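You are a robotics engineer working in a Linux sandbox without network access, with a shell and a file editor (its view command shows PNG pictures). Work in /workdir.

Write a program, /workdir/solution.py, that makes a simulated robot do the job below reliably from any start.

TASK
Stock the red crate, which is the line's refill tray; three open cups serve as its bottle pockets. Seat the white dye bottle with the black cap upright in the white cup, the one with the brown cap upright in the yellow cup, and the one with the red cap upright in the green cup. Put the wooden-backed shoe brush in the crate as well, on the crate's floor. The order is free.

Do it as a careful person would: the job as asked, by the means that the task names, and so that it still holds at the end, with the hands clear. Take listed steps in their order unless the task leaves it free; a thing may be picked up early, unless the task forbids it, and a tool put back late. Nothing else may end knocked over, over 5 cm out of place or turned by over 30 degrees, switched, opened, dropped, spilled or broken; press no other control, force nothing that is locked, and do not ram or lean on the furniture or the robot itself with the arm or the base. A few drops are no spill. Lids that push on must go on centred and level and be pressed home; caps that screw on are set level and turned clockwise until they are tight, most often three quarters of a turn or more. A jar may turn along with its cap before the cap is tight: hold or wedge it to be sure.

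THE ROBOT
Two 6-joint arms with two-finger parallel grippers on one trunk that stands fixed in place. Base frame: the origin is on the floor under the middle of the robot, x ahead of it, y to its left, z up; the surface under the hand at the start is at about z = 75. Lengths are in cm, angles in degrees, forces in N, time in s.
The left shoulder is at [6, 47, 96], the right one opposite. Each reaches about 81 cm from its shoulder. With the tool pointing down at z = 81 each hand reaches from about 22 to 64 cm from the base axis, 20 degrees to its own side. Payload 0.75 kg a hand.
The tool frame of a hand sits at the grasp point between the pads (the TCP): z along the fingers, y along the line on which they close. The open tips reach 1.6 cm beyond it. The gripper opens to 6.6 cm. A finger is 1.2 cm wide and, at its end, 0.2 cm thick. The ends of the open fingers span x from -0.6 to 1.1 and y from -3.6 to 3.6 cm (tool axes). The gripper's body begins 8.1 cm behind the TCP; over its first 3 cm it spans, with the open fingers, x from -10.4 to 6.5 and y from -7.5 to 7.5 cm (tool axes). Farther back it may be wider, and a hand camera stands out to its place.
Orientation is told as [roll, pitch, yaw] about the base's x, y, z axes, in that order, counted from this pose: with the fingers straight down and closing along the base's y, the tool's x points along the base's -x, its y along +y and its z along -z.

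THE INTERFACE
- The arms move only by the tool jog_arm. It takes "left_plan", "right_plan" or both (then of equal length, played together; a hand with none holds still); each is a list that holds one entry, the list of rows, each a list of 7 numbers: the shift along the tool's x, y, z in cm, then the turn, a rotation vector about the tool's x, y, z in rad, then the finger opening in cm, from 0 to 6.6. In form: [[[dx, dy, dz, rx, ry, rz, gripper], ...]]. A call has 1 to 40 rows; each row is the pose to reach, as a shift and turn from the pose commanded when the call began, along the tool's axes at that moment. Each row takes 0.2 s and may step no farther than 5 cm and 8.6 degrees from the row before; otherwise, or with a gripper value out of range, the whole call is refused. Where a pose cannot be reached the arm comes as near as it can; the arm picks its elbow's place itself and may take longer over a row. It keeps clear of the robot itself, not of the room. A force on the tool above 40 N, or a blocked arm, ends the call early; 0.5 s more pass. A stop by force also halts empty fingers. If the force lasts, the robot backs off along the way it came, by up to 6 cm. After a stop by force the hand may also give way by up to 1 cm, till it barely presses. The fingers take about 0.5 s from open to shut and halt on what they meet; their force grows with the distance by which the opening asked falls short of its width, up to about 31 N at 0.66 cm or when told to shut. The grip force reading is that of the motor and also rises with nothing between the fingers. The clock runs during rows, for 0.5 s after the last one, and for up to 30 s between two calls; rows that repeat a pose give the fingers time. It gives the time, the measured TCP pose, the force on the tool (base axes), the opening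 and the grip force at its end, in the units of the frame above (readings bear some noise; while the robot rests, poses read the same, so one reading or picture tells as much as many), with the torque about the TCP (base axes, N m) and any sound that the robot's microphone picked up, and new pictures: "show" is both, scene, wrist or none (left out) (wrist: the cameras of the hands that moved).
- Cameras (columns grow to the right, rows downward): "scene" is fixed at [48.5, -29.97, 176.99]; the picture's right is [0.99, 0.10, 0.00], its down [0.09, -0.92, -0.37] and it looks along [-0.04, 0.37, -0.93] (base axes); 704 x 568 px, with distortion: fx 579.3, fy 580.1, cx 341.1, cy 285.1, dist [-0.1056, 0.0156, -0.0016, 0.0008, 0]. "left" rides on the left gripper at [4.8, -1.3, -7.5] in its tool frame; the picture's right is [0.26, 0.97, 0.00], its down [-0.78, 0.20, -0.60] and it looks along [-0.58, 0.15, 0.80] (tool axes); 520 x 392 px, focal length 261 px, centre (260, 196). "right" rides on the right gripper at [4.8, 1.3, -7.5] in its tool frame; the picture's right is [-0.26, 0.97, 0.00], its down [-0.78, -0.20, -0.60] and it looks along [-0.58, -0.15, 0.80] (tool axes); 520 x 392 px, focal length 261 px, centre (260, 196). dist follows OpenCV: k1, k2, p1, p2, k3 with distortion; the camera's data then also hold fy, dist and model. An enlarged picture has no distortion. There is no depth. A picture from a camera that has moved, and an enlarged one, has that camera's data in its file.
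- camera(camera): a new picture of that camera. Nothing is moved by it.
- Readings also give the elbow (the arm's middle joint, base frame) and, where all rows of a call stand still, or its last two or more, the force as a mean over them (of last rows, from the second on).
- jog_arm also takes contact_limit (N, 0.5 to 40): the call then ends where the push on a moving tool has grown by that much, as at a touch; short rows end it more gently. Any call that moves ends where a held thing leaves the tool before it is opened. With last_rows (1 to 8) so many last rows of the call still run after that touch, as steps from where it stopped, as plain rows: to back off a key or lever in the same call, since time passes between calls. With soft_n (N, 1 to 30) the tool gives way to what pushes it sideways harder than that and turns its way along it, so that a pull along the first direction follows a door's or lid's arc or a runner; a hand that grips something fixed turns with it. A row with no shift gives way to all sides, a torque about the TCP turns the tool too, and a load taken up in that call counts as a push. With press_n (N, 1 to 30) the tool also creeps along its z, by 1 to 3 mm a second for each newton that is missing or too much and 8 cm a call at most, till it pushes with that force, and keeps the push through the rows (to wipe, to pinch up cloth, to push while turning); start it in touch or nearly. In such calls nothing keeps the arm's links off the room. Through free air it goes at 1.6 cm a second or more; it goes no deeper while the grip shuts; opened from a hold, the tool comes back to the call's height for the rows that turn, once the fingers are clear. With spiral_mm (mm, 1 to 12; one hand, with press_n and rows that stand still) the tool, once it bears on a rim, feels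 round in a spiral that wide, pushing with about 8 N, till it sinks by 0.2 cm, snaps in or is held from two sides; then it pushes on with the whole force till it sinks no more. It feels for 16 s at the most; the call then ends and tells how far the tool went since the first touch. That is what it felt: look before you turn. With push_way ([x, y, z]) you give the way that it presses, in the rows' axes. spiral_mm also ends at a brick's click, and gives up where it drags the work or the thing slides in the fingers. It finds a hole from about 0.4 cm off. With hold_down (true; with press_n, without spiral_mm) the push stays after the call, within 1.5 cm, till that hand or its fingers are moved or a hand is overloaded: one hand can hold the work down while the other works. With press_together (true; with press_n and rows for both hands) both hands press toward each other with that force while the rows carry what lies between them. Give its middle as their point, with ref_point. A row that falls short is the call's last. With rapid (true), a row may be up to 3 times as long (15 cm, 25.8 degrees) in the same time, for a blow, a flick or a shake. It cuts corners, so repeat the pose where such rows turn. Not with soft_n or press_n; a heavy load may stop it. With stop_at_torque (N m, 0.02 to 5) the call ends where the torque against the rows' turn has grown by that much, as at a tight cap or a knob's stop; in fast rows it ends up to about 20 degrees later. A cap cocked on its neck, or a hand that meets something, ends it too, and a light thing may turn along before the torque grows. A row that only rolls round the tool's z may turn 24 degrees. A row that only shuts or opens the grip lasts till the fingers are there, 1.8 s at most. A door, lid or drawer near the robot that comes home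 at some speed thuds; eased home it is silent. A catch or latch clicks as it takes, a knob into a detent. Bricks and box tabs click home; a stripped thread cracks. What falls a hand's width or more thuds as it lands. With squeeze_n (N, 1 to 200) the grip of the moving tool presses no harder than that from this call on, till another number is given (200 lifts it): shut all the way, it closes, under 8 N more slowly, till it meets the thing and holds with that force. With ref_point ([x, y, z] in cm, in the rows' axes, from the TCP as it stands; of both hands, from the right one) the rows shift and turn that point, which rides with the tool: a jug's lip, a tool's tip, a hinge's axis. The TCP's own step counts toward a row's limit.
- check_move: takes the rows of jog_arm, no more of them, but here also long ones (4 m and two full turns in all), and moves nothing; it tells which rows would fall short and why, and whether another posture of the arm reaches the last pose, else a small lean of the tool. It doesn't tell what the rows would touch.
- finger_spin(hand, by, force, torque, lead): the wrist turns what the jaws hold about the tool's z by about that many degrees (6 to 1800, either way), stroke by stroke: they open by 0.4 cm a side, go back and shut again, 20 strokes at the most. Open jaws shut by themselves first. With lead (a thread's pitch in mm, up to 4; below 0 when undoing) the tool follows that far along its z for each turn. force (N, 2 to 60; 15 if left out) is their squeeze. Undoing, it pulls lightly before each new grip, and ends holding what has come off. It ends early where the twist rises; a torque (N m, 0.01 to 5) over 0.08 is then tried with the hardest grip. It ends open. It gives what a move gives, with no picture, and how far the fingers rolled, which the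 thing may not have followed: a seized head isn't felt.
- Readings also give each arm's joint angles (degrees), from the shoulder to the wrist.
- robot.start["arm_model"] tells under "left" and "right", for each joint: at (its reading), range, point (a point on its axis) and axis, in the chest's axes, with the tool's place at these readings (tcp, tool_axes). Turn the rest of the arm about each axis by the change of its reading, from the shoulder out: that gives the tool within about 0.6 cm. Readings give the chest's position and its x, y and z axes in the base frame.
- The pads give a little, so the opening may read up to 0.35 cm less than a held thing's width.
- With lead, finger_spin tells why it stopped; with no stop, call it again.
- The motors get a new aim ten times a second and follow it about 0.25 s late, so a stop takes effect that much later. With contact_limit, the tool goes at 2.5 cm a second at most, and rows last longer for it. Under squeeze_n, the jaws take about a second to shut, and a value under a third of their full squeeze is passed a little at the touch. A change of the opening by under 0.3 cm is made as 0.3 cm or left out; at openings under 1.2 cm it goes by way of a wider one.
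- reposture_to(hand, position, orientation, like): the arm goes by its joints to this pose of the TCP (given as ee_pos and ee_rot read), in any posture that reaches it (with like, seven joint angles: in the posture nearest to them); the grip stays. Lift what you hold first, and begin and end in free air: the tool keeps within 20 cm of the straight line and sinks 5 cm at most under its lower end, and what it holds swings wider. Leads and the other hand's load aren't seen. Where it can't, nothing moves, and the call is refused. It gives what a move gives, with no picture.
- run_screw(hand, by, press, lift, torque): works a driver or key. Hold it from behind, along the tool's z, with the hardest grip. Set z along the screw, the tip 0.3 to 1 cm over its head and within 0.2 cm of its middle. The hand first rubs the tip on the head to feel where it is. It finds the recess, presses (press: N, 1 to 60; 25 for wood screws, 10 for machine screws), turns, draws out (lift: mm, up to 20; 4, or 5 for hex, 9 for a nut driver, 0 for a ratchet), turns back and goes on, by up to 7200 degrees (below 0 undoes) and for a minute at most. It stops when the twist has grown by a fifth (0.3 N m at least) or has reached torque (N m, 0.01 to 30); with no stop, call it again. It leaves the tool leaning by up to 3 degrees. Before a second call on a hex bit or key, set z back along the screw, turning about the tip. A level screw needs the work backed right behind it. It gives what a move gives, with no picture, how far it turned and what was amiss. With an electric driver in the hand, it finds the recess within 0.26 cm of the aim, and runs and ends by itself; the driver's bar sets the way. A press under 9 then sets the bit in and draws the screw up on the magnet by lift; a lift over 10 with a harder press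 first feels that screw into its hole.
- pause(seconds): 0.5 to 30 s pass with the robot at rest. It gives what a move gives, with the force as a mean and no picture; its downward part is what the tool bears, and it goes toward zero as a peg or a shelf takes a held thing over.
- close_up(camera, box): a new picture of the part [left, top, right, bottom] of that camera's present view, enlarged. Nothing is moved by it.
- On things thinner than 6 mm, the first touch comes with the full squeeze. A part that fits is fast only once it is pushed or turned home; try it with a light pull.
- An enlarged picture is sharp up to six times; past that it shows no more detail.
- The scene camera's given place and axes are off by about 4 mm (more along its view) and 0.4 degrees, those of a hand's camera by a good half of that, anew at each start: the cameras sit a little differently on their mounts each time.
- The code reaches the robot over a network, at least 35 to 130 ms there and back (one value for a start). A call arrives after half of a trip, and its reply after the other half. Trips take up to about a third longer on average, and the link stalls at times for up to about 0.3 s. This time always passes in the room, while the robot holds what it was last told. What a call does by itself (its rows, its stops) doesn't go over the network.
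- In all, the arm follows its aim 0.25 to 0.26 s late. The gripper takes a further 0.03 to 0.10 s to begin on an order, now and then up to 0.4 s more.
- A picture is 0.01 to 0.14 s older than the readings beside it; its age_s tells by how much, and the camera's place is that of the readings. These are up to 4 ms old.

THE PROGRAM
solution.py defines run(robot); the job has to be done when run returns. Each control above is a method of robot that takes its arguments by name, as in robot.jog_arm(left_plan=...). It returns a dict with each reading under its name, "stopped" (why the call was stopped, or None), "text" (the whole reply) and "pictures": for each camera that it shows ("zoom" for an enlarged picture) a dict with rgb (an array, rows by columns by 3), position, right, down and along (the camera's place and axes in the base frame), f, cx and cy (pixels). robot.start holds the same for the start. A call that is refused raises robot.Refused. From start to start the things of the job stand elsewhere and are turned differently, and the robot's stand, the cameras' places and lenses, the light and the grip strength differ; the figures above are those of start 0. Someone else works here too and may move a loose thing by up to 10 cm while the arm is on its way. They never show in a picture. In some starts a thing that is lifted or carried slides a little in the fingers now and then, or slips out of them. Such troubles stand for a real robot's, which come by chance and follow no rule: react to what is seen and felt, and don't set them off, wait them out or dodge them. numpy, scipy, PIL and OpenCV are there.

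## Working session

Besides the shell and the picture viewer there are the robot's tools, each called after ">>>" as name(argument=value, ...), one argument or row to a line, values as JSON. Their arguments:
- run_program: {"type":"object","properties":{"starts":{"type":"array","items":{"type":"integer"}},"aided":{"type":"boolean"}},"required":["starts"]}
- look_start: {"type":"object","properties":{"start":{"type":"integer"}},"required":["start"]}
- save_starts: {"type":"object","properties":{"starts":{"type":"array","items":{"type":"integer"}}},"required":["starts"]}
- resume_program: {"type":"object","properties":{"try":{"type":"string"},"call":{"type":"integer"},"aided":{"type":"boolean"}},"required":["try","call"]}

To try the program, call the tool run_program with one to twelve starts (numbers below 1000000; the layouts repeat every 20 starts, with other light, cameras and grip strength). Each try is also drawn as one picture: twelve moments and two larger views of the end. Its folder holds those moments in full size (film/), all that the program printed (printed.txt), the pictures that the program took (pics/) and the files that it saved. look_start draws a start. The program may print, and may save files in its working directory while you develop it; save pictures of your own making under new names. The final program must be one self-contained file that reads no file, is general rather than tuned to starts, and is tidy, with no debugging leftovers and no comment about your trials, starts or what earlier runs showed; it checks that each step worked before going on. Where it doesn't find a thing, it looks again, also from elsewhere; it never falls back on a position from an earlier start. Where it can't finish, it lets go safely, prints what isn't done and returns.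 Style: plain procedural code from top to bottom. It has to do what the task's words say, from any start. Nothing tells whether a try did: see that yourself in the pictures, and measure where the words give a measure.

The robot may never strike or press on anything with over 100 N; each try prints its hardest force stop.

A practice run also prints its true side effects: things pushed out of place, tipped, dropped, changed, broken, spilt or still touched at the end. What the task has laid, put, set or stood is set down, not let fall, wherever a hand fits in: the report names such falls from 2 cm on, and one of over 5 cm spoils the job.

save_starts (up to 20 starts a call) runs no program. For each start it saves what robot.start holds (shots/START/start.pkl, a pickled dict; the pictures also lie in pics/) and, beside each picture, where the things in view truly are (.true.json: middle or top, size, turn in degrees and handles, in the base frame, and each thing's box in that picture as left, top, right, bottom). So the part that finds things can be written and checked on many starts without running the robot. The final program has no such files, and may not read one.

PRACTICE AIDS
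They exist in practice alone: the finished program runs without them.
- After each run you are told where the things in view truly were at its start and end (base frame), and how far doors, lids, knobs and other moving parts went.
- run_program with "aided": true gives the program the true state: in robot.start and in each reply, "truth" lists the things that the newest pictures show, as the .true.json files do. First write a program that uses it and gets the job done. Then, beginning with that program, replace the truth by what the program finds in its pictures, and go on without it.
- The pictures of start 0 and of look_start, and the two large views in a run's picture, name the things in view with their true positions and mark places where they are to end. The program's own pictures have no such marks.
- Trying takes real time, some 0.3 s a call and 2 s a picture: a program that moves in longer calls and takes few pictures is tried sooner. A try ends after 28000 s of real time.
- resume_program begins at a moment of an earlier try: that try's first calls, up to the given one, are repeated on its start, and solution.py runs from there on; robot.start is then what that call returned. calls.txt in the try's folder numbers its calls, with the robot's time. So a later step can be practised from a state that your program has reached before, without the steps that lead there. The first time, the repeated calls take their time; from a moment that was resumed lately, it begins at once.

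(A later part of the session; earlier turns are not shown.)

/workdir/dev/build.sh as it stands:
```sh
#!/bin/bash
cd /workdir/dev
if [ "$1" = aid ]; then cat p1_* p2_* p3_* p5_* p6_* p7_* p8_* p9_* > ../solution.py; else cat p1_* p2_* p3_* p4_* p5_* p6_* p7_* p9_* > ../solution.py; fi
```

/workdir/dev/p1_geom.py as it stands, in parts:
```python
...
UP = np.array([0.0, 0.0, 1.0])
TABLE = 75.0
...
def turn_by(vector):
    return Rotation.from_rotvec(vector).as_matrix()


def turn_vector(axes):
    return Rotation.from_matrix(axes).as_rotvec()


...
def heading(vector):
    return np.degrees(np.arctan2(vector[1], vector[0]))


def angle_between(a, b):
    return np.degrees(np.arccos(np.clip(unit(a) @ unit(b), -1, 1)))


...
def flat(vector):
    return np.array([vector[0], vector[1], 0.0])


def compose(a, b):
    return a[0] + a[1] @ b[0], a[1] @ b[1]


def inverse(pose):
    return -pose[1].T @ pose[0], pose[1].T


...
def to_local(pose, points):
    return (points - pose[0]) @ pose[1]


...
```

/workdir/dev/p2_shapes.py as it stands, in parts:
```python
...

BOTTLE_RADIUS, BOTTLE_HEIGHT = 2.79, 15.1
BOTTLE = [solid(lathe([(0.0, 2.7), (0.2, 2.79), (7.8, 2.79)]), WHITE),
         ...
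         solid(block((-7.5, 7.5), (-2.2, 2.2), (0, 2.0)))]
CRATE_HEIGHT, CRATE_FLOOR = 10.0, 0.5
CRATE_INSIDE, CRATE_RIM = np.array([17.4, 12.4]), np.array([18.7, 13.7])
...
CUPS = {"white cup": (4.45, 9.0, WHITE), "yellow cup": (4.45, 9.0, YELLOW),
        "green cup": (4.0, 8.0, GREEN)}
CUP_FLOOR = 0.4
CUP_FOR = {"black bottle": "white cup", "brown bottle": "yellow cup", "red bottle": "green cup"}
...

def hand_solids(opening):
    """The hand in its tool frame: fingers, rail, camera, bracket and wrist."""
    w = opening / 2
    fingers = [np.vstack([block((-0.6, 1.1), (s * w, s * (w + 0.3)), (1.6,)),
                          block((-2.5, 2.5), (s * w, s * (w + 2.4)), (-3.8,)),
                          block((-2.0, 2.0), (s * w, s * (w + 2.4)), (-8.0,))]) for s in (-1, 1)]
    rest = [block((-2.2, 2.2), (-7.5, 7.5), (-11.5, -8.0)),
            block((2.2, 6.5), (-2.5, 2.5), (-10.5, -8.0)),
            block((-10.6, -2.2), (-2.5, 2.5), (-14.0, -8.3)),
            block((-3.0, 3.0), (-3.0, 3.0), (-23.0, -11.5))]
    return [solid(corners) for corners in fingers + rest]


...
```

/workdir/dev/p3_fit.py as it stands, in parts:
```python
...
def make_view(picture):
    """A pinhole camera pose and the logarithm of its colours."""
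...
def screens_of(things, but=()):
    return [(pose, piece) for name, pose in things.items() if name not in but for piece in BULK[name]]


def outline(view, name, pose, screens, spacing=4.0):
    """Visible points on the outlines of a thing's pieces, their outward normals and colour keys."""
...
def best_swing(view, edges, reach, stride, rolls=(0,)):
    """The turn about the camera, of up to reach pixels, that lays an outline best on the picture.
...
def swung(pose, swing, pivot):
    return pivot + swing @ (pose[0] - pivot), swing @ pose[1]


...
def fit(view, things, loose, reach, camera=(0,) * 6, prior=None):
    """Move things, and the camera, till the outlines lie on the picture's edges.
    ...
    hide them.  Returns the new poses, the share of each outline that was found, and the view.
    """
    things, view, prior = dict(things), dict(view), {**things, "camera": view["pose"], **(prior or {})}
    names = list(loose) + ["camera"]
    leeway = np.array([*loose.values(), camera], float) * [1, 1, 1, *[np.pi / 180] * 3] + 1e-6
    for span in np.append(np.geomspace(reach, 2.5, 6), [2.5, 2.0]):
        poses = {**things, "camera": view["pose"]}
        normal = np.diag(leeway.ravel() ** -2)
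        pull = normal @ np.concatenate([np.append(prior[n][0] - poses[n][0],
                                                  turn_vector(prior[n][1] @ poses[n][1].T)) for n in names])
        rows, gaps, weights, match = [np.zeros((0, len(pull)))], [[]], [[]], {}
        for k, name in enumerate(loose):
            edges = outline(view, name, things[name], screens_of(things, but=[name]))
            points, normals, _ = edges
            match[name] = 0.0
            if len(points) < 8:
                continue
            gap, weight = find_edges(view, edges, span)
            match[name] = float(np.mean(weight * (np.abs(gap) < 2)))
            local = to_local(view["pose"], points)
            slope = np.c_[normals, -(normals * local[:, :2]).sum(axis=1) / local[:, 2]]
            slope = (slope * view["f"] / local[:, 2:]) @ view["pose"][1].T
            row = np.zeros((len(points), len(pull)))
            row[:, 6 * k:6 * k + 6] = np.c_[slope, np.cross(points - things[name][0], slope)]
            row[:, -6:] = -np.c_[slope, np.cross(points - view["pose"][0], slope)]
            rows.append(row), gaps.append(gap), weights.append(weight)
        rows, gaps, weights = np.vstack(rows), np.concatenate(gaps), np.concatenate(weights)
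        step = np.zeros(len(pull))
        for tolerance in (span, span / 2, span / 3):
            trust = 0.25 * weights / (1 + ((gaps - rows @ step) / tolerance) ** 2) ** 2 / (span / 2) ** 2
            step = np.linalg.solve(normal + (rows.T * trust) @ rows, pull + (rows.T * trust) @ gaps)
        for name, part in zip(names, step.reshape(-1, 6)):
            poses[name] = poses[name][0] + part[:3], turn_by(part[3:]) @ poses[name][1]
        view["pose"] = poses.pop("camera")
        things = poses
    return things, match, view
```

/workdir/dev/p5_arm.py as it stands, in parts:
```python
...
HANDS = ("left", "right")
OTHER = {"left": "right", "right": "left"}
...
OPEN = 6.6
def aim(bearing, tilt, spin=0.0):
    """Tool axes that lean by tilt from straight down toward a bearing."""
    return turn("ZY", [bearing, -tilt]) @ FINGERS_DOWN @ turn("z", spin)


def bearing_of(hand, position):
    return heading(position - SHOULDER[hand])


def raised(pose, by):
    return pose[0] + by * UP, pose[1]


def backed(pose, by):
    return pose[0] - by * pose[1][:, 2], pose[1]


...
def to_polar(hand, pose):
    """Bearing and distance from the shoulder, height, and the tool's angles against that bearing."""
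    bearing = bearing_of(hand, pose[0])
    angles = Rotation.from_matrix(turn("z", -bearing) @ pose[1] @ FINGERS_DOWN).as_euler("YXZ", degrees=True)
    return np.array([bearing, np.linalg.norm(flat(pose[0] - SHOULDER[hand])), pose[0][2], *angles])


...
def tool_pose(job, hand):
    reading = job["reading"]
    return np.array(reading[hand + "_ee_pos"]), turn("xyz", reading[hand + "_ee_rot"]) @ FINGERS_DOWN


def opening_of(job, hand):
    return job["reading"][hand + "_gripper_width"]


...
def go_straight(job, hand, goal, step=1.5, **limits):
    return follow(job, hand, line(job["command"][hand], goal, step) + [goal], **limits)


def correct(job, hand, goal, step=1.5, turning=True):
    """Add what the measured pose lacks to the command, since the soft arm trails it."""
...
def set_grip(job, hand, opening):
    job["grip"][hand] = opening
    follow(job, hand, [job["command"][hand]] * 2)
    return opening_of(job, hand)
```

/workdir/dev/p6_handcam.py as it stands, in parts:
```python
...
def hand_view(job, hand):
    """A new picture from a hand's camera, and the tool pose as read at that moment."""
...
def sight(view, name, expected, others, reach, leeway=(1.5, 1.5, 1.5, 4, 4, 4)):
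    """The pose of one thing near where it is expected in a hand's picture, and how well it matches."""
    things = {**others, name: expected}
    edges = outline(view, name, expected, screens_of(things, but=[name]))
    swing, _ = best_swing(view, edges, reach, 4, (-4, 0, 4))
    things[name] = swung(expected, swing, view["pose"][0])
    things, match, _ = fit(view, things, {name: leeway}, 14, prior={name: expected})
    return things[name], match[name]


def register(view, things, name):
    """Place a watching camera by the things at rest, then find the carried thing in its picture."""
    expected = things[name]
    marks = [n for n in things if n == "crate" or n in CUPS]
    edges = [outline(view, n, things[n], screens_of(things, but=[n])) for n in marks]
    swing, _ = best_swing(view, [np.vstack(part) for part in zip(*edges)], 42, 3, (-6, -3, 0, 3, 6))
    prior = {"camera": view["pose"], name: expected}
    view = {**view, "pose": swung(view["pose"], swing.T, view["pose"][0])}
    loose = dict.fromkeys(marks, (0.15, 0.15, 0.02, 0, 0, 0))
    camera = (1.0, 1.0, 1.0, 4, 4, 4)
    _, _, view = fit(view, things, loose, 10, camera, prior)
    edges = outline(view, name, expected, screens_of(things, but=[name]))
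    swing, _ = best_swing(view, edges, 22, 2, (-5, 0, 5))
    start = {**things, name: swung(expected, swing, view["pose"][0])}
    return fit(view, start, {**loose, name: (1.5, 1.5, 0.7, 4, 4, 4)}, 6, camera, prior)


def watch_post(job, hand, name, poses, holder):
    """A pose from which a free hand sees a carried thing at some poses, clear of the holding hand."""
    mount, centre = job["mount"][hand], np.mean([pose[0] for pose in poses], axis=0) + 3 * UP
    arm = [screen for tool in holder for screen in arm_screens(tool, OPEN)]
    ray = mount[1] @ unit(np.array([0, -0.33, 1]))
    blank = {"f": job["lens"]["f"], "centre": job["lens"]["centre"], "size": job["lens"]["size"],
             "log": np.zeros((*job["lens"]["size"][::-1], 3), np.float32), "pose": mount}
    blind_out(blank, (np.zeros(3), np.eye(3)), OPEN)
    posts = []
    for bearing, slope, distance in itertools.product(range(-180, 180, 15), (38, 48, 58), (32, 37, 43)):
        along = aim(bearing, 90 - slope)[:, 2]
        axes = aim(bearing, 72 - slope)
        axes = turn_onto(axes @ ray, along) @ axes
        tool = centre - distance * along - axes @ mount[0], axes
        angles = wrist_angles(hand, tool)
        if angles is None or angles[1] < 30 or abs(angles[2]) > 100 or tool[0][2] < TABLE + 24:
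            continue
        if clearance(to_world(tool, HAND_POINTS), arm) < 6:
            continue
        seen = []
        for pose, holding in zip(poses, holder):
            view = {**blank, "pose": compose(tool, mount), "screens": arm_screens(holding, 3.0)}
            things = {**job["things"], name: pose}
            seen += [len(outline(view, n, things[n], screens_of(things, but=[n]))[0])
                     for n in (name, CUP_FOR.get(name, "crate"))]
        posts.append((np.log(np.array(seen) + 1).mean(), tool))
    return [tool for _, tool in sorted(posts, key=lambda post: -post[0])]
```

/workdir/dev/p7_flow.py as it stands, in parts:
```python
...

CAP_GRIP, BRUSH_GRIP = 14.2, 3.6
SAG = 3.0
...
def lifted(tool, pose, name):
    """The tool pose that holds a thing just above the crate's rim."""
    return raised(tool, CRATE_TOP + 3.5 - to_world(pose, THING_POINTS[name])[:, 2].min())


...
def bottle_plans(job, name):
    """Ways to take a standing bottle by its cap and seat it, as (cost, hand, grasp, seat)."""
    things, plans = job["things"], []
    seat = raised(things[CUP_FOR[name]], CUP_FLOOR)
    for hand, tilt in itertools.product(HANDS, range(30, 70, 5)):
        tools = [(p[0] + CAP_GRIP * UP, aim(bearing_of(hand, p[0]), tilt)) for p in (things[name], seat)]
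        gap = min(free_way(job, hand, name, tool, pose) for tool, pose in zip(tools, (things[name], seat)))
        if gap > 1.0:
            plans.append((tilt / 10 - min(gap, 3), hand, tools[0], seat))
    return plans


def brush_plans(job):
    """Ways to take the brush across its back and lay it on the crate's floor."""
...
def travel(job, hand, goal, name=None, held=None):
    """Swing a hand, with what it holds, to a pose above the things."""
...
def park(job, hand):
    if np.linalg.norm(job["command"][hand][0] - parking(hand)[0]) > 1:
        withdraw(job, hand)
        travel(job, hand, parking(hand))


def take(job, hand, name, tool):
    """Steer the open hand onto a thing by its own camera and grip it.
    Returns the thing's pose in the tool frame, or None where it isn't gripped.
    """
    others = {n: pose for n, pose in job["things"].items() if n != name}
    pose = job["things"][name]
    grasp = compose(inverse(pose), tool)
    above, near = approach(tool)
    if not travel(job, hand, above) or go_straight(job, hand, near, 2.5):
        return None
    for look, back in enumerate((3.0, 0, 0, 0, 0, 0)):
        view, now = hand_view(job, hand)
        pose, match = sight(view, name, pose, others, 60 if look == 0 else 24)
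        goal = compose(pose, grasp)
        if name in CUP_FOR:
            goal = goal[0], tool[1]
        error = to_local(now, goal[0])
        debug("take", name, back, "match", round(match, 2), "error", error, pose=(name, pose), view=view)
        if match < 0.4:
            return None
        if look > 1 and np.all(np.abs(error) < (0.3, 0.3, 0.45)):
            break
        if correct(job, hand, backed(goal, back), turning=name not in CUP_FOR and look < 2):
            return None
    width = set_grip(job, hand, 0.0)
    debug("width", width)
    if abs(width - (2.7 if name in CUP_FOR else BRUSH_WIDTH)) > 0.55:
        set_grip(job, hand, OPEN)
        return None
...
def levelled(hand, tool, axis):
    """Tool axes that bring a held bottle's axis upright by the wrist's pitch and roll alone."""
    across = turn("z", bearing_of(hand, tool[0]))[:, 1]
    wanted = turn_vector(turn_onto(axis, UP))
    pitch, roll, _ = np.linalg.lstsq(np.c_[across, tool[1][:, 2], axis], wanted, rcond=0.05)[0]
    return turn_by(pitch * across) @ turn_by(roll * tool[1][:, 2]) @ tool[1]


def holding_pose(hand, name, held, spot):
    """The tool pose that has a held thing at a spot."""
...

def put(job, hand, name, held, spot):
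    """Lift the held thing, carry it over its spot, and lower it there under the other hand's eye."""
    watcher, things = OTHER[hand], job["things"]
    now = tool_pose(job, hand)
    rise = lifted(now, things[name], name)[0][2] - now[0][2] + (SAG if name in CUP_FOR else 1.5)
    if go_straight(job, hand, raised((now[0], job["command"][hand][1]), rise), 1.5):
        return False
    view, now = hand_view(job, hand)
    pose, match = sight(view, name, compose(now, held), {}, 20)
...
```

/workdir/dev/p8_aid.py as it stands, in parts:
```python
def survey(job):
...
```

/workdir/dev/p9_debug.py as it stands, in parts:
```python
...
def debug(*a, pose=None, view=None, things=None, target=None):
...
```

```bash
cd /workdir; for s in 0 3 7; do echo == $s; grep -v travel runs/009_start$s/out.txt | sed 's/ | off.*//; s/ bottle//; s/^[0-9]* [0-9]*s //; s/closed //' | awk '/^   up/{printf " //%s\n",$0; next}{printf "%s",$0}' | tr -s ' '; done
```

```text
== 0
red (0, 0.7) 2 [-0.08 0.05 0.67] w 2.64 31.4 [-0.07 0.19 0.65] moved [-0.05 -0.01 0.02] tilt 0.4 // up 2.4 w 2.64 [-0.07 0.2 0.66] rot [ 0.07 -0.98 -0.1 ]
red (0.5, 0.7) 2 [0.51 0.04 0.78] w 2.58 30.8 [0.62 0.16 0.78] moved [-0.17 -0.01 0.06] tilt 0.4 // up 2.2 w 2.58 [0.62 0.15 0.77] rot [-0.1 -1.54 0.1 ]
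red (-0.5, 0.7) 3 [-0.39 0.1 0.61] w 2.64 30.4 [-0.25 0.18 0.65] moved [-0.23 -0.13 -0.01] tilt 0.6 // up 2.0 w 2.61 [-0.25 0.18 0.64] rot [-0.1 -0.13 0.12]
red (0, 0.3) 2 [0.05 0.06 0.34] w 2.61 31.1 [0.06 0.18 0.33] moved [-0.04 0.01 0.01] tilt 0.4 // up 2.3 w 2.61 [0.07 0.18 0.32] rot [ 0.01 -0.73 -0.02]
red (0, 1.1) 3 [ 0.14 -0.01 1.08] w 2.61 30.5 [0.13 0.17 1.08] moved [-0.05 -0.02 0.06] tilt 0.6 // up 2.2 w 2.61 [0.14 0.17 1.07] rot [-0.15 -0.75 0.16]
red (0.9, 0.7) 2 [ 0.85 -0.09 0.73] w 2.58 30.7 [0.83 0.14 0.71] moved [-0.17 -0.05 0.12] tilt 0.9STOP stopped in row 6 (right hand): the held thing left the tool; the commanded pose is now the measured one // up 2.9 w 0.0 [ 0.91 -0.74 0.17] rot [ 0.19 -0.89 -0.24]
red (-0.9, 0.7) 4 [-0.87 0.21 0.58] w 2.61 30.3 [-0.54 0.18 0.93] moved [-0.53 -0.02 -0.15] tilt 0.9 // up 1.9 w 2.61 [-0.54 0.18 0.91] rot [-0.07 -1.28 0.12]
red (0, 1.5) 2 [ 0.01 -0.05 1.62] w 2.61 30.7 [0.03 0.16 1.57] moved [-0.09 0.01 0.06] tilt 0.8 // up 2.2 w 2.61 [0.03 0.16 1.57] rot [-0.12 -0.56 0.13]
red (0, -0.1) 3 [ 0.04 0.05 -0.17] w 2.44 30.6 [ 0.19 0.2 -0.25] moved [-0.11 -0.04 0.03] tilt 0.9 // up 2.0 w 2.44 [ 0.19 0.19 -0.26] rot [ 0.01 -0.04 -0.02]
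red (0, -0.6) 2 [-0.07 -0.02 -0.57] w 2.32 30.5 [ 0.29 0.2 -0.61] moved [-0.37 -0.04 0.01] tilt 0.6 // up 1.8 w 2.32 [ 0.29 0.19 -0.61] rot [-0.04 -0.18 0.05]
CHANGED red [ 43. -21. 75.] [ 45.7 -18.1 75. ] tilt 0.00011459665254114654black (0, 0.7) 2 [-0.11 -0.06 0.69] w 2.64 30.4 [0.07 0.27 0.8 ] moved [-0.47 0.05 -0.02] tilt 2.1 // up 2.4 w 2.64 [0.08 0.27 0.8 ] rot [ 0.15 -0.2 -0.12]
black (0.5, 0.7) 3 [0.62 0.02 0.69] w 2.55 31.6 [0.56 0.27 0.65] moved [ 0.01 -0.03 -0.01] tilt 0.6 // up 2.6 w 2.55 [0.57 0.26 0.64] rot [-0. -0.6 0.05]
black (-0.5, 0.7) 4 [-0.57 0.02 0.67] w 2.67 31.4 [-0.25 0.28 1.08] moved [-0.69 -0.03 -0.22] tilt 1.4 // up 2.0 w 2.67 [-0.23 0.3 1.08] rot [ 0.55 -1.35 -0.41]
black (0, 0.3) 2 [-0.06 -0.05 0.4 ] w 2.64 31.1 [0.2 0.24 0.62] moved [-0.63 0.04 -0.04] tilt 2.1STOP stopped in row 6 (left hand): the held thing left the tool; the commanded pose is now the measured one // up 2.7 w 0.0 [ 0.68 -0.04 1.12] rot [-0.09 -0.36 0.1 ]
black (0, 1.1) 3 [-0.12 0.05 1.18] w 2.64 30.5 [-0.13 0.29 1.17] moved [-0.13 -0.08 0.07] tilt 1.2 // up 2.8 w 2.64 [-0.13 0.3 1.17] rot [ 0.08 -0.35 -0.05]
black (0.9, 0.7) 4 [ 1.02 -0.05 0.66] w 2.32 30.3 [1.05 0.31 0.61] moved [-0.09 -0.13 -0.01] tilt 1.1 // up 2.8 w 2.41 [1.09 0.88 0.56] rot [ 0.46 -0.12 -0.35]
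STOP stopped in row 1 (left hand): the held thing left the tool; the commanded pose is now the measured oneblack (-0.9, 0.7) 3 [-1.03 0.05 0.74] w 2.9 29.7 [-0.83 0.16 1.29] moved [-0.49 -0.1 -0.27] tilt 0.7 // up 1.8 w 2.64 [-0.78 0.32 1.38] rot [ 2.22 -3.77 -1.68]
black (0, 1.5) 2 [0.05 0.04 1.61] w 2.67 31.4 [0.05 0.3 1.59] moved [-0.09 -0.11 0.05] tilt 1.2 // up 2.7 w 2.67 [0.05 0.3 1.6 ] rot [ 0.24 -0.66 -0.16]
black (0, -0.1) 2 [ 0.04 -0.07 -0.06] w 2.32 30.8 [ 0.68 0.27 -0.01] moved [-0.71 0.19 -0.11] tilt 1.5STOP stopped in row 6 (left hand): the held thing left the tool; the commanded pose is now the measured one // up 2.4 w 0.0 [ 0.4 0.4 -0.1] rot [-0.07 -0.61 0.08]
black (0, -0.6) 4 [-0.05 0.06 -0.63] w 2.09 31.2 [ 1.05 0.29 -0.89] moved [-0.6 -0.1 -0.14] tilt 0.3 // up 2.1 w 2.06 [ 1.06 0.28 -0.9 ] rot [-0.01 -0.04 0.01]
== 3
red (0, 0.7) 2 [ 0.08 -0.03 0.83] w 2.58 33.2 [ 0.26 -0.2 0.81] moved [-0.21 -0.03 0.01] tilt 0.7 // up 3.0 w 2.58 [ 0.26 -0.21 0.81] rot [-0.17 -1.01 0.18]
red (0.5, 0.7) 2 [ 0.56 -0.03 0.77] w 2.54 33.3 [ 0.64 -0.21 0.75] moved [-0.17 0.07 0.05] tilt 0.7 // up 3.0 w 2.54 [ 0.65 -0.22 0.75] rot [-0.13 -1.05 0.13]
red (-0.5, 0.7) 3 [-0.42 -0.03 0.73] w 2.65 32.8 [-0.28 -0.22 0.85] moved [-0.29 -0.01 -0.02] tilt 1.3 // up 2.8 w 2.65 [-0.28 -0.22 0.85] rot [-0.14 -0.5 0.16]
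red (0, 0.3) 3 [ 0.06 -0.07 0.33] w 2.6 32.8 [ 0.09 -0.2 0.32] moved [-0.07 0.09 0.02] tilt 0.5 // up 2.9 w 2.6 [ 0.09 -0.21 0.31] rot [-0.09 -0.23 0.09]
red (0, 1.1) 3 [-0.03 -0.04 1.08] w 2.6 32.6 [-0.01 -0.21 1.07] moved [-0.07 -0.02 0.02] tilt 0.7 // up 3.1 w 2.6 [-0.02 -0.22 1.07] rot [-0.05 -0.01 0.05]
red (0.9, 0.7) 2 [ 0.87 -0.05 0.77] w 2.37 32.3 [ 1.1 -0.22 0.72] moved [-0.21 0.03 0.02] tilt 0.4 // up 2.9 w 2.37 [ 1.1 -0.22 0.72] rot [ 0.05 -1.45 -0.07]
red (-0.9, 0.7) 3 [-0.85 0.12 0.75] w 2.65 31.7 [-0.51 -0.21 1.06] moved [-0.59 -0.01 -0.11] tilt 1.1 // up 2.5 w 2.62 [-0.5 -0.22 1.06] rot [-0.29 -1.65 0.35]
red (0, 1.5) 2 [ 0.08 -0.11 1.55] w 2.62 32.8 [ 0.09 -0.21 1.53] moved [-0.08 0.01 0.07] tilt 0.3 // up 2.9 w 2.62 [ 0.09 -0.22 1.52] rot [-0.15 -0.25 0.16]
red (0, -0.1) 2 [-0.01 -0.1 0.03] w 2.44 32.1 [ 0.23 -0.19 -0.01] moved [-0.27 0.01 0.05] tilt 0.5 // up 2.7 w 2.44 [ 0.23 -0.18 -0.02] rot [ 0.14 -0.12 -0.16]
red (0, -0.6) 2 [ 0.12 -0.03 -0.51] w 2.27 32.6 [ 0.39 -0.21 -0.57] moved [-0.3 0. 0.02] tilt 0.4 // up 2.5 w 2.27 [ 0.39 -0.21 -0.57] rot [-0.01 -0.01 0.01]
CHANGED red [ 33. -21. 75.] [ 37. -17.8 75. ] tilt 0.00011459665254114654black (0, 0.7) 4 [-0.12 -0.03 0.64] w 2.67 32.7 [-0.12 -0.42 0.7 ] moved [-0.19 -0.05 -0.03] tilt 2.3 // up 3.2 w 2.65 [-0.11 -0.44 0.7 ] rot [-0.36 -1.55 0.26]
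black (0.5, 0.7) 4 [ 0.86 -0.11 0.7 ] w 2.6 33.2 [ 0.85 -0.42 0.64] moved [0.01 0.02 0.03] tilt 1.1 // up 2.9 w 2.6 [ 0.85 -0.42 0.63] rot [-0.2 -1.77 0.06]
black (-0.5, 0.7) 3 [-0.6 -0.02 0.7 ] w 2.62 32.8 [-0.63 -0.42 0.88] moved [-0.1 0.09 -0.06] tilt 0.8 // up 2.6 w 2.6 [-0.62 -0.43 0.87] rot [-0.29 -2.22 0.11]
black (0, 0.3) 3 [ 0.07 -0.14 0.3 ] w 2.69 33.3 [ 0.22 -0.42 0.48] moved [-0.44 -0.16 -0.04] tilt 2.4 // up 2.8 w 2.65 [ 0.25 -0.45 0.46] rot [-0.91 -1.38 0.71]
black (0, 1.1) 3 [-0.03 0.08 1.06] w 2.65 32.6 [-0.1 -0.45 1.01] moved [0.04 0.1 0.02] tilt 1.5 // up 2.8 w 2.65 [-0.09 -0.44 0.99] rot [-0.15 -1.6 0.06]
black (0.9, 0.7) 4 [0.94 0.05 0.66] w 2.58 32.4 [ 0.85 -0.42 0.59] moved [0.03 0.07 0.04] tilt 1.5 // up 2.8 w 2.58 [ 0.85 -0.42 0.59] rot [-0.4 -2.48 0.2 ]
black (-0.9, 0.7) 3 [-0.99 -0.02 0.62] w 0.0 25.6 [-0.94 0.32 1.19] moved [0.05 0.06 0.03] tilt 1.0 // up 3.1 w 0.0 [-1.27 0.1 1.77] rot [ 0.47 1.13 -0.29]
black (0, 1.5) 3 [0.09 0.15 1.49] w 2.6 32.5 [ 0.02 -0.45 1.41] moved [-0.03 0.09 0.02] tilt 2.5 // up 2.9 w 2.6 [ 0.02 -0.45 1.41] rot [-0.15 -0. 0.11]
black (0, -0.1) 3 [ 0.11 0.04 -0.05] w 2.69 29.2 [ 0.39 -0.41 0.35] moved [-0.76 -0.08 -0.18] tilt 2.6 // up 2.1 w 2.65 [ 0.47 -0.43 0.35] rot [-0.69 -2.79 0.52]
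black (0, -0.6) 4 [ 0.22 -0.04 -0.67] w 2.35 33.8 [ 1.03 -0.4 -0.41] moved [-0.7 0.12 -0.37] tilt 0.6 // up 2.0 w 2.35 [ 1.04 -0.4 -0.42] rot [-0.18 -0.67 0.1 ]
== 7
red (0, 0.7) 3 [0.08 0.1 0.67] w 2.66 27.8 [ 0.1 -0.42 0.73] moved [-0.16 -0.1 0.03] tilt 1.7 // up 2.9 w 2.66 [ 0.11 -0.42 0.72] rot [ 0.25 -0.88 -0.24]
red (0.5, 0.7) 2 [0.45 0.09 0.74] w 2.57 27.9 [ 0.46 -0.4 0.71] moved [-0.1 0.06 0.08] tilt 1.4 // up 3.1 w 2.57 [ 0.47 -0.4 0.7 ] rot [ 0.16 -1.83 -0.06]
red (-0.5, 0.7) 3 [-0.5 0.05 0.67] w 2.67 28.4 [-0.03 -0.4 0.81] moved [-0.54 0.03 -0.04] tilt 0.4 // up 2.7 w 2.67 [-0.01 -0.39 0.79] rot [ 0.24 -0.91 -0.27]
red (0, 0.3) 2 [-0.14 0.11 0.3 ] w 2.52 26.7 [ 0.22 -0.41 0.33] moved [-0.44 0.09 0.03] tilt 0.3 // up 2.9 w 2.52 [ 0.23 -0.4 0.32] rot [ 0.06 -0.06 -0.08]
red (0, 1.1) 3 [-0.01 -0.05 1.03] w 2.66 27.6 [-0.01 -0.39 1.02] moved [-0.06 -0.05 0.01] tilt 1.0 // up 3.1 w 2.66 [-0.01 -0.39 1.01] rot [ 0.13 -0.95 -0.1 ]
red (0.9, 0.7) 3 [ 1.04 -0.13 0.67] w 2.41 28.2 [ 1.06 -0.38 0.63] moved [-0.06 -0. 0.05] tilt 1.1 // up 3.0 w 2.41 [ 1.07 -0.38 0.64] rot [ 0.2 -1.73 -0.11]
red (-0.9, 0.7) 3 [-0.81 0.12 0.67] w 2.68 28.3 [-0.07 -0.39 0.88] moved [-0.83 0.03 -0.11] tilt 0.2 // up 2.3 w 2.67 [-0.04 -0.39 0.85] rot [ 0.17 -1.64 -0.17]
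red (0, 1.5) 3 [0.09 0.08 1.42] w 2.66 27.7 [ 0.07 -0.38 1.41] moved [0. 0.19 0.02] tilt 0.3 // up 3.0 w 2.66 [ 0.08 -0.39 1.41] rot [ 0.15 -0.83 -0.15]
red (0, -0.1) 3 [-0. -0.03 -0.13] w 2.33 27.8 [ 0.36 -0.4 -0.17] moved [-0.35 0.21 0.05] tilt 0.4 // up 2.6 w 2.33 [ 0.36 -0.4 -0.17] rot [ 0.01 -0.04 -0.01]
red (0, -0.6) 3 [ 0.14 -0.08 -0.66] w 2.21 28.0 [ 0.46 -0.4 -0.79] moved [-0.23 0.11 0.03] tilt 0.6 // up 2.6 w 2.21 [ 0.46 -0.4 -0.8 ] rot [ 0.03 -0.02 -0.04]
CHANGED red [ 38. -31. 75.] [ 41.6 -31.2 75. ] tilt 0.00011459665254114654black (0, 0.7) 2 [-0.1 0.12 0.79] w 2.68 28.2 [-0.01 0.18 0.81] moved [-0.14 -0.1 0.03] tilt 0.2 // up 2.7 w 2.65 [0.02 0.18 0.83] rot [ 1.28 -1.79 -0.9 ]
black (0.5, 0.7) 2 [ 0.56 -0.09 0.85] w 2.62 28.0 [0.61 0.19 0.8 ] moved [-0.15 -0.03 0.06] tilt 1.1 // up 2.6 w 2.62 [0.61 0.18 0.78] rot [ 0.14 -1.21 -0.04]
black (-0.5, 0.7) 3 [-0.61 0.05 0.68] w 2.63 28.0 [-0.5 0.18 0.88] moved [-0.29 0.03 -0.07] tilt 1.3 // up 2.3 w 2.62 [-0.5 0.19 0.89] rot [ 0.27 -1.03 -0.18]
black (0, 0.3) 3 [0.09 0.04 0.35] w 2.62 28.0 [0.17 0.16 0.44] moved [-0.27 -0.01 -0.04] tilt 2.1 // up 2.3 w 2.62 [0.18 0.17 0.45] rot [ 0.3 -1.3 -0.2]
black (0, 1.1) 3 [-0.12 0.02 0.99] w 2.65 27.5 [-0.11 0.18 1.01] moved [-0.06 -0.06 0.01] tilt 0.8 // up 2.5 w 2.64 [-0.11 0.19 1.01] rot [ 0.45 -1.24 -0.28]
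black (0.9, 0.7) 4 [ 0.96 -0. 0.67] w 2.56 27.9 [0.99 0.2 0.65] moved [-0.09 -0.02 0.02] tilt 0.4 // up 2.4 w 2.56 [0.99 0.2 0.66] rot [ 0.04 -1.31 0.05]
black (-0.9, 0.7) 4 [-0.88 0.19 0.73] w 2.62 28.2 [-0.7 0.19 0.93] moved [-0.4 0.2 -0.1] tilt 2.3 // up 2.0 w 2.61 [-0.7 0.2 0.93] rot [ 0.18 -1.82 -0.13]
black (0, 1.5) 2 [0.04 0.02 1.52] w 2.65 27.4 [0.06 0.2 1.5 ] moved [-0.12 -0.08 0.07] tilt 0.6STOP stopped in row 6 (left hand): the held thing left the tool; the commanded pose is now the measured one // up 3.1 w 0.0 [-0.38 0.15 2.21] rot [-0.02 0.73 -0.03]
black (0, -0.1) 3 [ 0. 0.04 -0.16] w 2.56 27.8 [ 0.43 0.16 -0.01] moved [-0.57 0.01 -0.14] tilt 1.5 // up 1.9 w 2.55 [ 0.46 0.17 -0.02] rot [ 0.21 -1.08 -0.15]
black (0, -0.6) 3 [ 0.04 0.05 -0.62] w 2.32 28.1 [ 0.73 0.14 -0.47] moved [-0.68 -0.04 -0.18] tilt 0.5 // up 1.7 w 2.32 [ 0.73 0.14 -0.47] rot [ 0.1 -0.44 -0.06]
```

```bash
cd /workdir; python3 - <<'E'
def sub(f,a,b):
    s=open(f).read(); assert s.count(a)==1,(f,a,s.count(a)); open(f,'w').write(s.replace(a,b))
# fit about a handle point
f='dev/p3_fit.py'
sub(f,'''        pull = normal @ np.concatenate([np.append(prior[n][0] - poses[n][0],
                                                  turn_vector(prior[n][1] @ poses[n][1].T)) for n in names])''',
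'''        pull = normal @ np.concatenate([np.append(handle(n, prior[n]) - handle(n, poses[n]),
                                                  turn_vector(prior[n][1] @ poses[n][1].T)) for n in names])''')
sub(f,'np.cross(points - things[name][0], slope)','np.cross(points - handle(name, things[name]), slope)')
sub(f,'''            poses[name] = poses[name][0] + part[:3], turn_by(part[3:]) @ poses[name][1]''',
'''            position, axes = swung(poses[name], turn_by(part[3:]), handle(name, poses[name]))
            poses[name] = position + part[:3], axes''')
sub('dev/p2_shapes.py','''def hand_solids(opening):''','''def handle(name, pose):
    """The point by which a thing is held and about which it is matched."""
    return pose[0] + pose[1][:, 2] * (CAP_MIDDLE if name in CUP_FOR else 0)


def hand_solids(opening):''')
sub('dev/p2_shapes.py','BOTTLE_RADIUS, BOTTLE_HEIGHT = 2.79, 15.1','BOTTLE_RADIUS, BOTTLE_HEIGHT, CAP_MIDDLE = 2.79, 15.1, 14.15')
sub('dev/p2_shapes.py','CRATE_HEIGHT, CRATE_FLOOR = 10.0, 0.5','CRATE_HEIGHT, CRATE_FLOOR = 10.0, 0.4')

f='dev/p6_handcam.py'
s=open(f).read()
a=s.index('def register'); b=s.index('def watch_post')
s=s[:a]+'''def register(view, things):
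    """Place a watching camera by the crate and the cups.  Returns what fit returns."""
    marks = [name for name in things if name == "crate" or name in CUPS]
    edges = [outline(view, name, things[name], screens_of(things, but=[name])) for name in marks]
    swing, _ = best_swing(view, [np.vstack(part) for part in zip(*edges)], 42, 3, (-6, -3, 0, 3, 6))
    start = {**view, "pose": swung(view["pose"], swing.T, view["pose"][0])}
    loose = dict.fromkeys(marks, (0.2, 0.2, 0.02, 0, 0, 0))
    return fit(start, things, loose, 10, (1.0, 1.0, 1.0, 4, 4, 4), {"camera": view["pose"]})


def track(view, things, name, sure):
    """Find a carried thing, and the cup it is meant for, in a placed camera's picture."""
    expected = things[name]
    loose = {name: (0.3, 0.3, 0.5, 1, 1, 1) if sure else (0.8, 0.8, 0.8, 4, 4, 4)}
    if name in CUP_FOR:
        loose[CUP_FOR[name]] = (0.2, 0.2, 0.01, 0, 0, 0)
    if not sure:
        edges = outline(view, name, expected, screens_of(things, but=[name]))
        swing, _ = best_swing(view, edges, 22, 2, (-5, 0, 5))
        things = {**things, name: swung(expected, swing, view["pose"][0])}
    return fit(view, things, loose, 7, prior={name: expected})[:2]


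'''+s[b:]
s=s.replace('''    things, match, _ = fit(view, things, {name: leeway}, 14, prior={name: expected})''','''    things, match, _ = fit(view, things, {name: leeway}, 14, prior={name: expected})''')
open(f,'w').write(s)

f='dev/p7_flow.py'
sub(f,'CAP_GRIP, BRUSH_GRIP = 14.2, 3.6','CAP_AHEAD, BRUSH_GRIP = 0.95, 3.6')
sub(f,'''        tools = [(p[0] + CAP_GRIP * UP, aim(bearing_of(hand, p[0]), tilt)) for p in (things[name], seat)]''',
'''        tools = [backed((handle(name, pose), aim(bearing_of(hand, pose[0]), tilt)), CAP_AHEAD)
                 for pose in (things[name], seat)]''')
sub(f,'''            goal = goal[0], tool[1]
''','''            goal = backed((handle(name, pose), tool[1]), CAP_AHEAD)
''')
sub(f,'np.all(np.abs(error) < (0.3, 0.3, 0.45))','np.all(np.abs(error) < (0.22, 0.3, 0.28))')
sub(f,'(3.0, 0, 0, 0, 0, 0)','(3.0, 0.2, 0, 0, 0, 0, 0)')
s=open(f).read()
a=s.index('def put(')
s=s[:a]+'''def post_watcher(job, hand, name, tool, spot):
    """Bring the free hand's camera to look at a spot.  Returns the camera's true pose, or None."""
    watcher = OTHER[hand]
    down = holding_pose(hand, name, compose(inverse(tool), job["things"][name]), spot)
    poses = [raised(spot, height) for height in (12, 3)]
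    posts = watch_post(job, watcher, name, poses, [raised(down, 12), raised(down, 3)])
    for post in posts[:40:8]:
        if travel(job, watcher, post):
            things, match, view = register(hand_view(job, watcher)[0], job["things"])
            debug("register", {n: round(m, 2) for n, m in match.items()}, view=view, things=things)
            if sum(match.values()) > 2.0:
                job["things"] = things
                return view["pose"]
    return None


def lift(job, hand, name, held):
    """Lift a gripped thing clear of the crate.  Returns its pose in the tool frame, or None."""
    now = tool_pose(job, hand)
    rise = lifted(now, job["things"][name], name)[0][2] - now[0][2] + (SAG if name in CUP_FOR else 1.5)
    if go_straight(job, hand, raised((now[0], job["command"][hand][1]), rise), 1.5):
        return None
    view, now = hand_view(job, hand)
    pose, match = sight(view, name, compose(now, held), {}, 20)
    debug("lifted", name, "match", round(match, 2), "w", opening_of(job, hand), "slid", to_local(now, handle(name, pose)) - handle(name, held), pose=(name, pose), view=view)
    return compose(inverse(now), pose) if match > 0.4 else held


def put(job, hand, name, held, spot, camera):
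    """Carry the held thing over its spot and lower it there under the other hand's eye."""
    things = job["things"]
    over = lifted(holding_pose(hand, name, held, spot), spot, name)
    if not travel(job, hand, raised(over, 1), name, held):
        return False
    mouth = CUPS[CUP_FOR[name]][1] - CUP_FLOOR if name in CUP_FOR else CRATE_HEIGHT - CRATE_FLOOR
    wanted = np.inf
    for look in range(14):
        view, now = hand_view(job, OTHER[hand])[0], tool_pose(job, hand)
        expected = compose(now, held)
        seen, match = track({**view, "pose": camera}, {**things, name: expected}, name, sure=wanted < mouth)
        pose = seen[name] if match[name] > 0.4 else expected
        held = compose(inverse(now), pose)
        target = raised(seen[CUP_FOR[name]], CUP_FLOOR) if name in CUP_FOR else spot
        error = target[0] - pose[0]
        height, offset = -error[2], np.linalg.norm(flat(error))
        axes = levelled(hand, now, pose[1][:, 2]) if name in CUP_FOR else target[1] @ pose[1].T @ now[1]
        askew = np.degrees(np.linalg.norm(turn_vector(axes @ now[1].T)))
        debug("put", name, {n: round(m, 2) for n, m in match.items()}, "error", error, "askew", round(askew, 1), "F", job["reading"][hand + "_contact_force"], pose=(name, pose), view={**view, "pose": camera}, things=seen, target=target)
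        if height < 0.35 or (wanted < 0 and height < 1.0):
            set_grip(job, hand, OPEN)
            return True
        if height < mouth - 0.7:
            wanted = 2.0 if height > 3 and name not in CUP_FOR else -0.7
        elif wanted < mouth:
            wanted = mouth + 3.0
        elif look > 0 and height < mouth + 3 and offset < 0.3 + 0.02 * look and askew < 3 + 0.3 * look:
            wanted = mouth - 2.0
        else:
            wanted = max(min(height - 1.0, mouth + 2.2), mouth + 0.9)
        if wanted < mouth:
            axes = now[1]
        position = now[0] + error + wanted * UP + (axes @ now[1].T - np.eye(3)) @ (now[0] - pose[0])
        if correct(job, hand, (position, axes), 1.0):
            return False
    return False


def run(robot):
    start = robot.start
    job = {"robot": robot, "reading": start, "grip": dict.fromkeys(HANDS, OPEN), "things": {}}
    views = {hand: make_view(start["pictures"][hand]) for hand in HANDS}
    job["command"] = {hand: tool_pose(job, hand) for hand in HANDS}
    job["mount"] = {hand: compose(inverse(tool_pose(job, hand)), views[hand]["pose"]) for hand in HANDS}
    job["lens"] = views["left"]
    todo = ["brush", "black bottle", "brown bottle", "red bottle"]
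    for attempt in range(8):
        for hand in HANDS:
            park(job, hand)
        survey(job)
        if not todo:
            break
        name = todo[0]
        if angle_between(job["things"][name][1][:, 2], UP) > 10 or job["things"][name][0][2] > TABLE + 1:
            todo.remove(name)
            continue
        plans = brush_plans(job) if name == "brush" else bottle_plans(job, name)
        if not plans:
            debug("no plan", name)
            todo.append(todo.pop(0))
            continue
        cost, hand, tool, spot = min(plans, key=lambda plan: plan[0])
        debug("plan", name, round(cost, 2), hand, to_polar(hand, tool), spot[0], round(heading(spot[1][:, 0])))
        camera = post_watcher(job, hand, name, tool, spot)
        held = take(job, hand, name, tool) if camera else None
        held = lift(job, hand, name, held) if held else None
        if held and put(job, hand, name, held, spot, camera):
            todo.remove(name)
        set_grip(job, hand, OPEN)
        park(job, hand)
'''
open(f,'w').write(s)
E
cat > dev/brief.py <<'E'
import sys,glob,re
run=int(sys.argv[1]); pat=sys.argv[2] if len(sys.argv)>2 else 'STOP|SOUND|CHANGED|no plan|None'
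for d in sorted(glob.glob(f'/workdir/runs/{run:03d}_*'),key=lambda d:int(d.split('start')[1])):
    print('==',d.split('/')[-1])
    for l in open(d+'/out.txt'):
        if re.search(pat,l): print('  ',re.sub(r' +',' ',l.strip()).replace(' bottle','').replace("'",'')[:210])
E
dev/build.sh aid
```

```text
(no output)
```

>>> run_program(
  starts=[0,13,7],
  aided=true,
)

```text
start 0: the program ran to its end; ended at 233 s after 142 calls; force stops 0; side effects: none; picture: runs/010_start0/film.png
truly, at the start (base frame, cm): black dye bottle middle [46.0, 31.0, 82.4], turned -90.0 degrees; mix cup top [60.0, 16.0, 75.8], turned -90.0 degrees; brown dye bottle middle [59.0, 31.0, 82.4], turned -90.0 degrees; mixed cup top [60.0, 5.0, 75.8], turned -90.0 degrees; red dye bottle middle [43.0, -21.0, 82.4], turned -90.0 degrees; dirty cup top [60.0, -6.0, 75.8], turned -90.0 degrees; shoe brush middle [60.0, -22.0, 76.9], turned 0.0 degrees; reject crate middle [54.0, 5.0, 80.0], turned -90.0 degrees; red dye bottle cap middle [43.0, -21.0, 89.2], turned -90.0 degrees; black dye bottle cap middle [46.0, 31.0, 89.2], turned -90.0 degrees; used glue cup middle [60.0, -6.0, 79.4], turned -90.0 degrees; batch cup middle [60.0, 5.0, 79.9], turned -90.0 degrees; brown dye bottle cap middle [59.0, 31.0, 89.2], turned -90.0 degrees
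truly, at the end (base frame, cm): black dye bottle middle [60.2, 16.2, 83.2], turned -103.0 degrees; brown dye bottle middle [60.2, 5.5, 83.2], turned -112.0 degrees; red dye bottle middle [60.2, -5.8, 83.2], turned -94.0 degrees; shoe brush middle [49.1, -3.3, 77.3], turned 88.0 degrees; reject crate middle [54.0, 5.0, 80.0], turned -90.0 degrees; outsole middle [50.4, -48.0, 78.6], turned -86.0 degrees; outsole middle [50.4, -47.0, 77.3], turned -90.0 degrees

start 13: the program ran to its end; ended at 220 s after 116 calls; force stops 0; side effects: none; picture: runs/010_start13/film.png
truly, at the start (base frame, cm): black dye bottle middle [41.0, 41.0, 82.4], turned -90.0 degrees; mix cup top [55.0, 26.0, 75.8], turned -90.0 degrees; brown dye bottle middle [54.0, 41.0, 82.4], turned -90.0 degrees; mixed cup top [55.0, 15.0, 75.8], turned -90.0 degrees; red dye bottle middle [38.0, -11.0, 82.4], turned -90.0 degrees; dirty cup top [55.0, 4.0, 75.8], turned -90.0 degrees; shoe brush middle [55.0, -12.0, 76.9], turned 0.0 degrees; reject crate middle [49.0, 15.0, 80.0], turned -90.0 degrees; red dye bottle cap middle [38.0, -11.0, 89.2], turned -90.0 degrees; black dye bottle cap middle [41.0, 41.0, 89.2], turned -90.0 degrees; brown dye bottle cap middle [54.0, 41.0, 89.2], turned -90.0 degrees; used glue cup middle [55.0, 4.0, 79.4], turned -90.0 degrees; batch cup middle [55.0, 15.0, 79.9], turned -90.0 degrees; mixing cup middle [55.0, 26.0, 79.9], turned -90.0 degrees
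truly, at the end (base frame, cm): black dye bottle middle [55.7, 25.8, 83.2], turned -102.0 degrees; mix cup top [55.0, 25.9, 75.8], turned -90.0 degrees; brown dye bottle middle [55.4, 15.1, 83.2], turned -118.0 degrees; red dye bottle middle [38.0, -11.0, 82.4], turned -90.0 degrees; dirty cup top [54.9, 3.9, 75.8], turned -90.0 degrees; shoe brush middle [42.7, 6.7, 77.3], turned 89.0 degrees; reject crate middle [48.9, 15.0, 80.0], turned -90.0 degrees; red dye bottle cap middle [38.0, -11.0, 89.2], turned -90.0 degrees; brown dye bottle cap middle [55.4, 15.1, 89.9], turned -118.0 degrees; used glue cup middle [54.9, 3.9, 79.4], turned -90.0 degrees; batch cup middle [54.9, 14.9, 79.9], turned -90.0 degrees; black dye bottle cap middle [55.7, 25.8, 89.9], turned -102.0 degrees; mixing cup middle [55.0, 25.9, 79.9], turned -90.0 degrees

start 7: the program ran to its end; ended at 181 s after 101 calls; force stops 0; side effects: dye brown tipped; dye brown was dropped, not set down; picture: runs/010_start7/film.png
truly, at the start (base frame, cm): black dye bottle middle [41.0, 21.0, 82.4], turned -90.0 degrees; mix cup top [55.0, 6.0, 75.8], turned -90.0 degrees; brown dye bottle middle [54.0, 21.0, 82.4], turned -90.0 degrees; mixed cup top [55.0, -5.0, 75.8], turned -90.0 degrees; red dye bottle middle [38.0, -31.0, 82.4], turned -90.0 degrees; dirty cup top [55.0, -16.0, 75.8], turned -90.0 degrees; shoe brush middle [55.0, -32.0, 76.9], turned 0.0 degrees; reject crate middle [49.0, -5.0, 80.0], turned -90.0 degrees; black dye bottle cap middle [41.0, 21.0, 89.2], turned -90.0 degrees; red dye bottle cap middle [38.0, -31.0, 89.2], turned -90.0 degrees; brown dye bottle cap middle [54.0, 21.0, 89.2], turned -90.0 degrees; mixing cup middle [55.0, 6.0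, 79.9], turned -90.0 degrees; batch cup middle [55.0, -5.0, 79.9], turned -90.0 degrees; used glue cup middle [55.0, -16.0, 79.4], turned -90.0 degrees
truly, at the end (base frame, cm): black dye bottle middle [55.6, 6.1, 83.2], turned -97.0 degrees; mix cup top [55.0, 5.9, 75.8], turned -90.0 degrees; brown dye bottle middle [43.4, 21.1, 77.8], turned -72.0 degrees; mixed cup top [55.0, -5.0, 75.8], turned -90.0 degrees; red dye bottle middle [55.0, -15.6, 83.2], turned -82.0 degrees; shoe brush middle [62.3, -26.3, 76.9], turned 1.0 degrees; reject crate middle [49.0, -5.1, 80.0], turned -90.0 degrees; outsole middle [45.4, -58.0, 78.6], turned -86.0 degrees; outsole middle [45.4, -57.0, 77.3], turned -90.0 degrees; pattern board middle [51.0, -61.0, 75.8], turned -88.0 degrees
```

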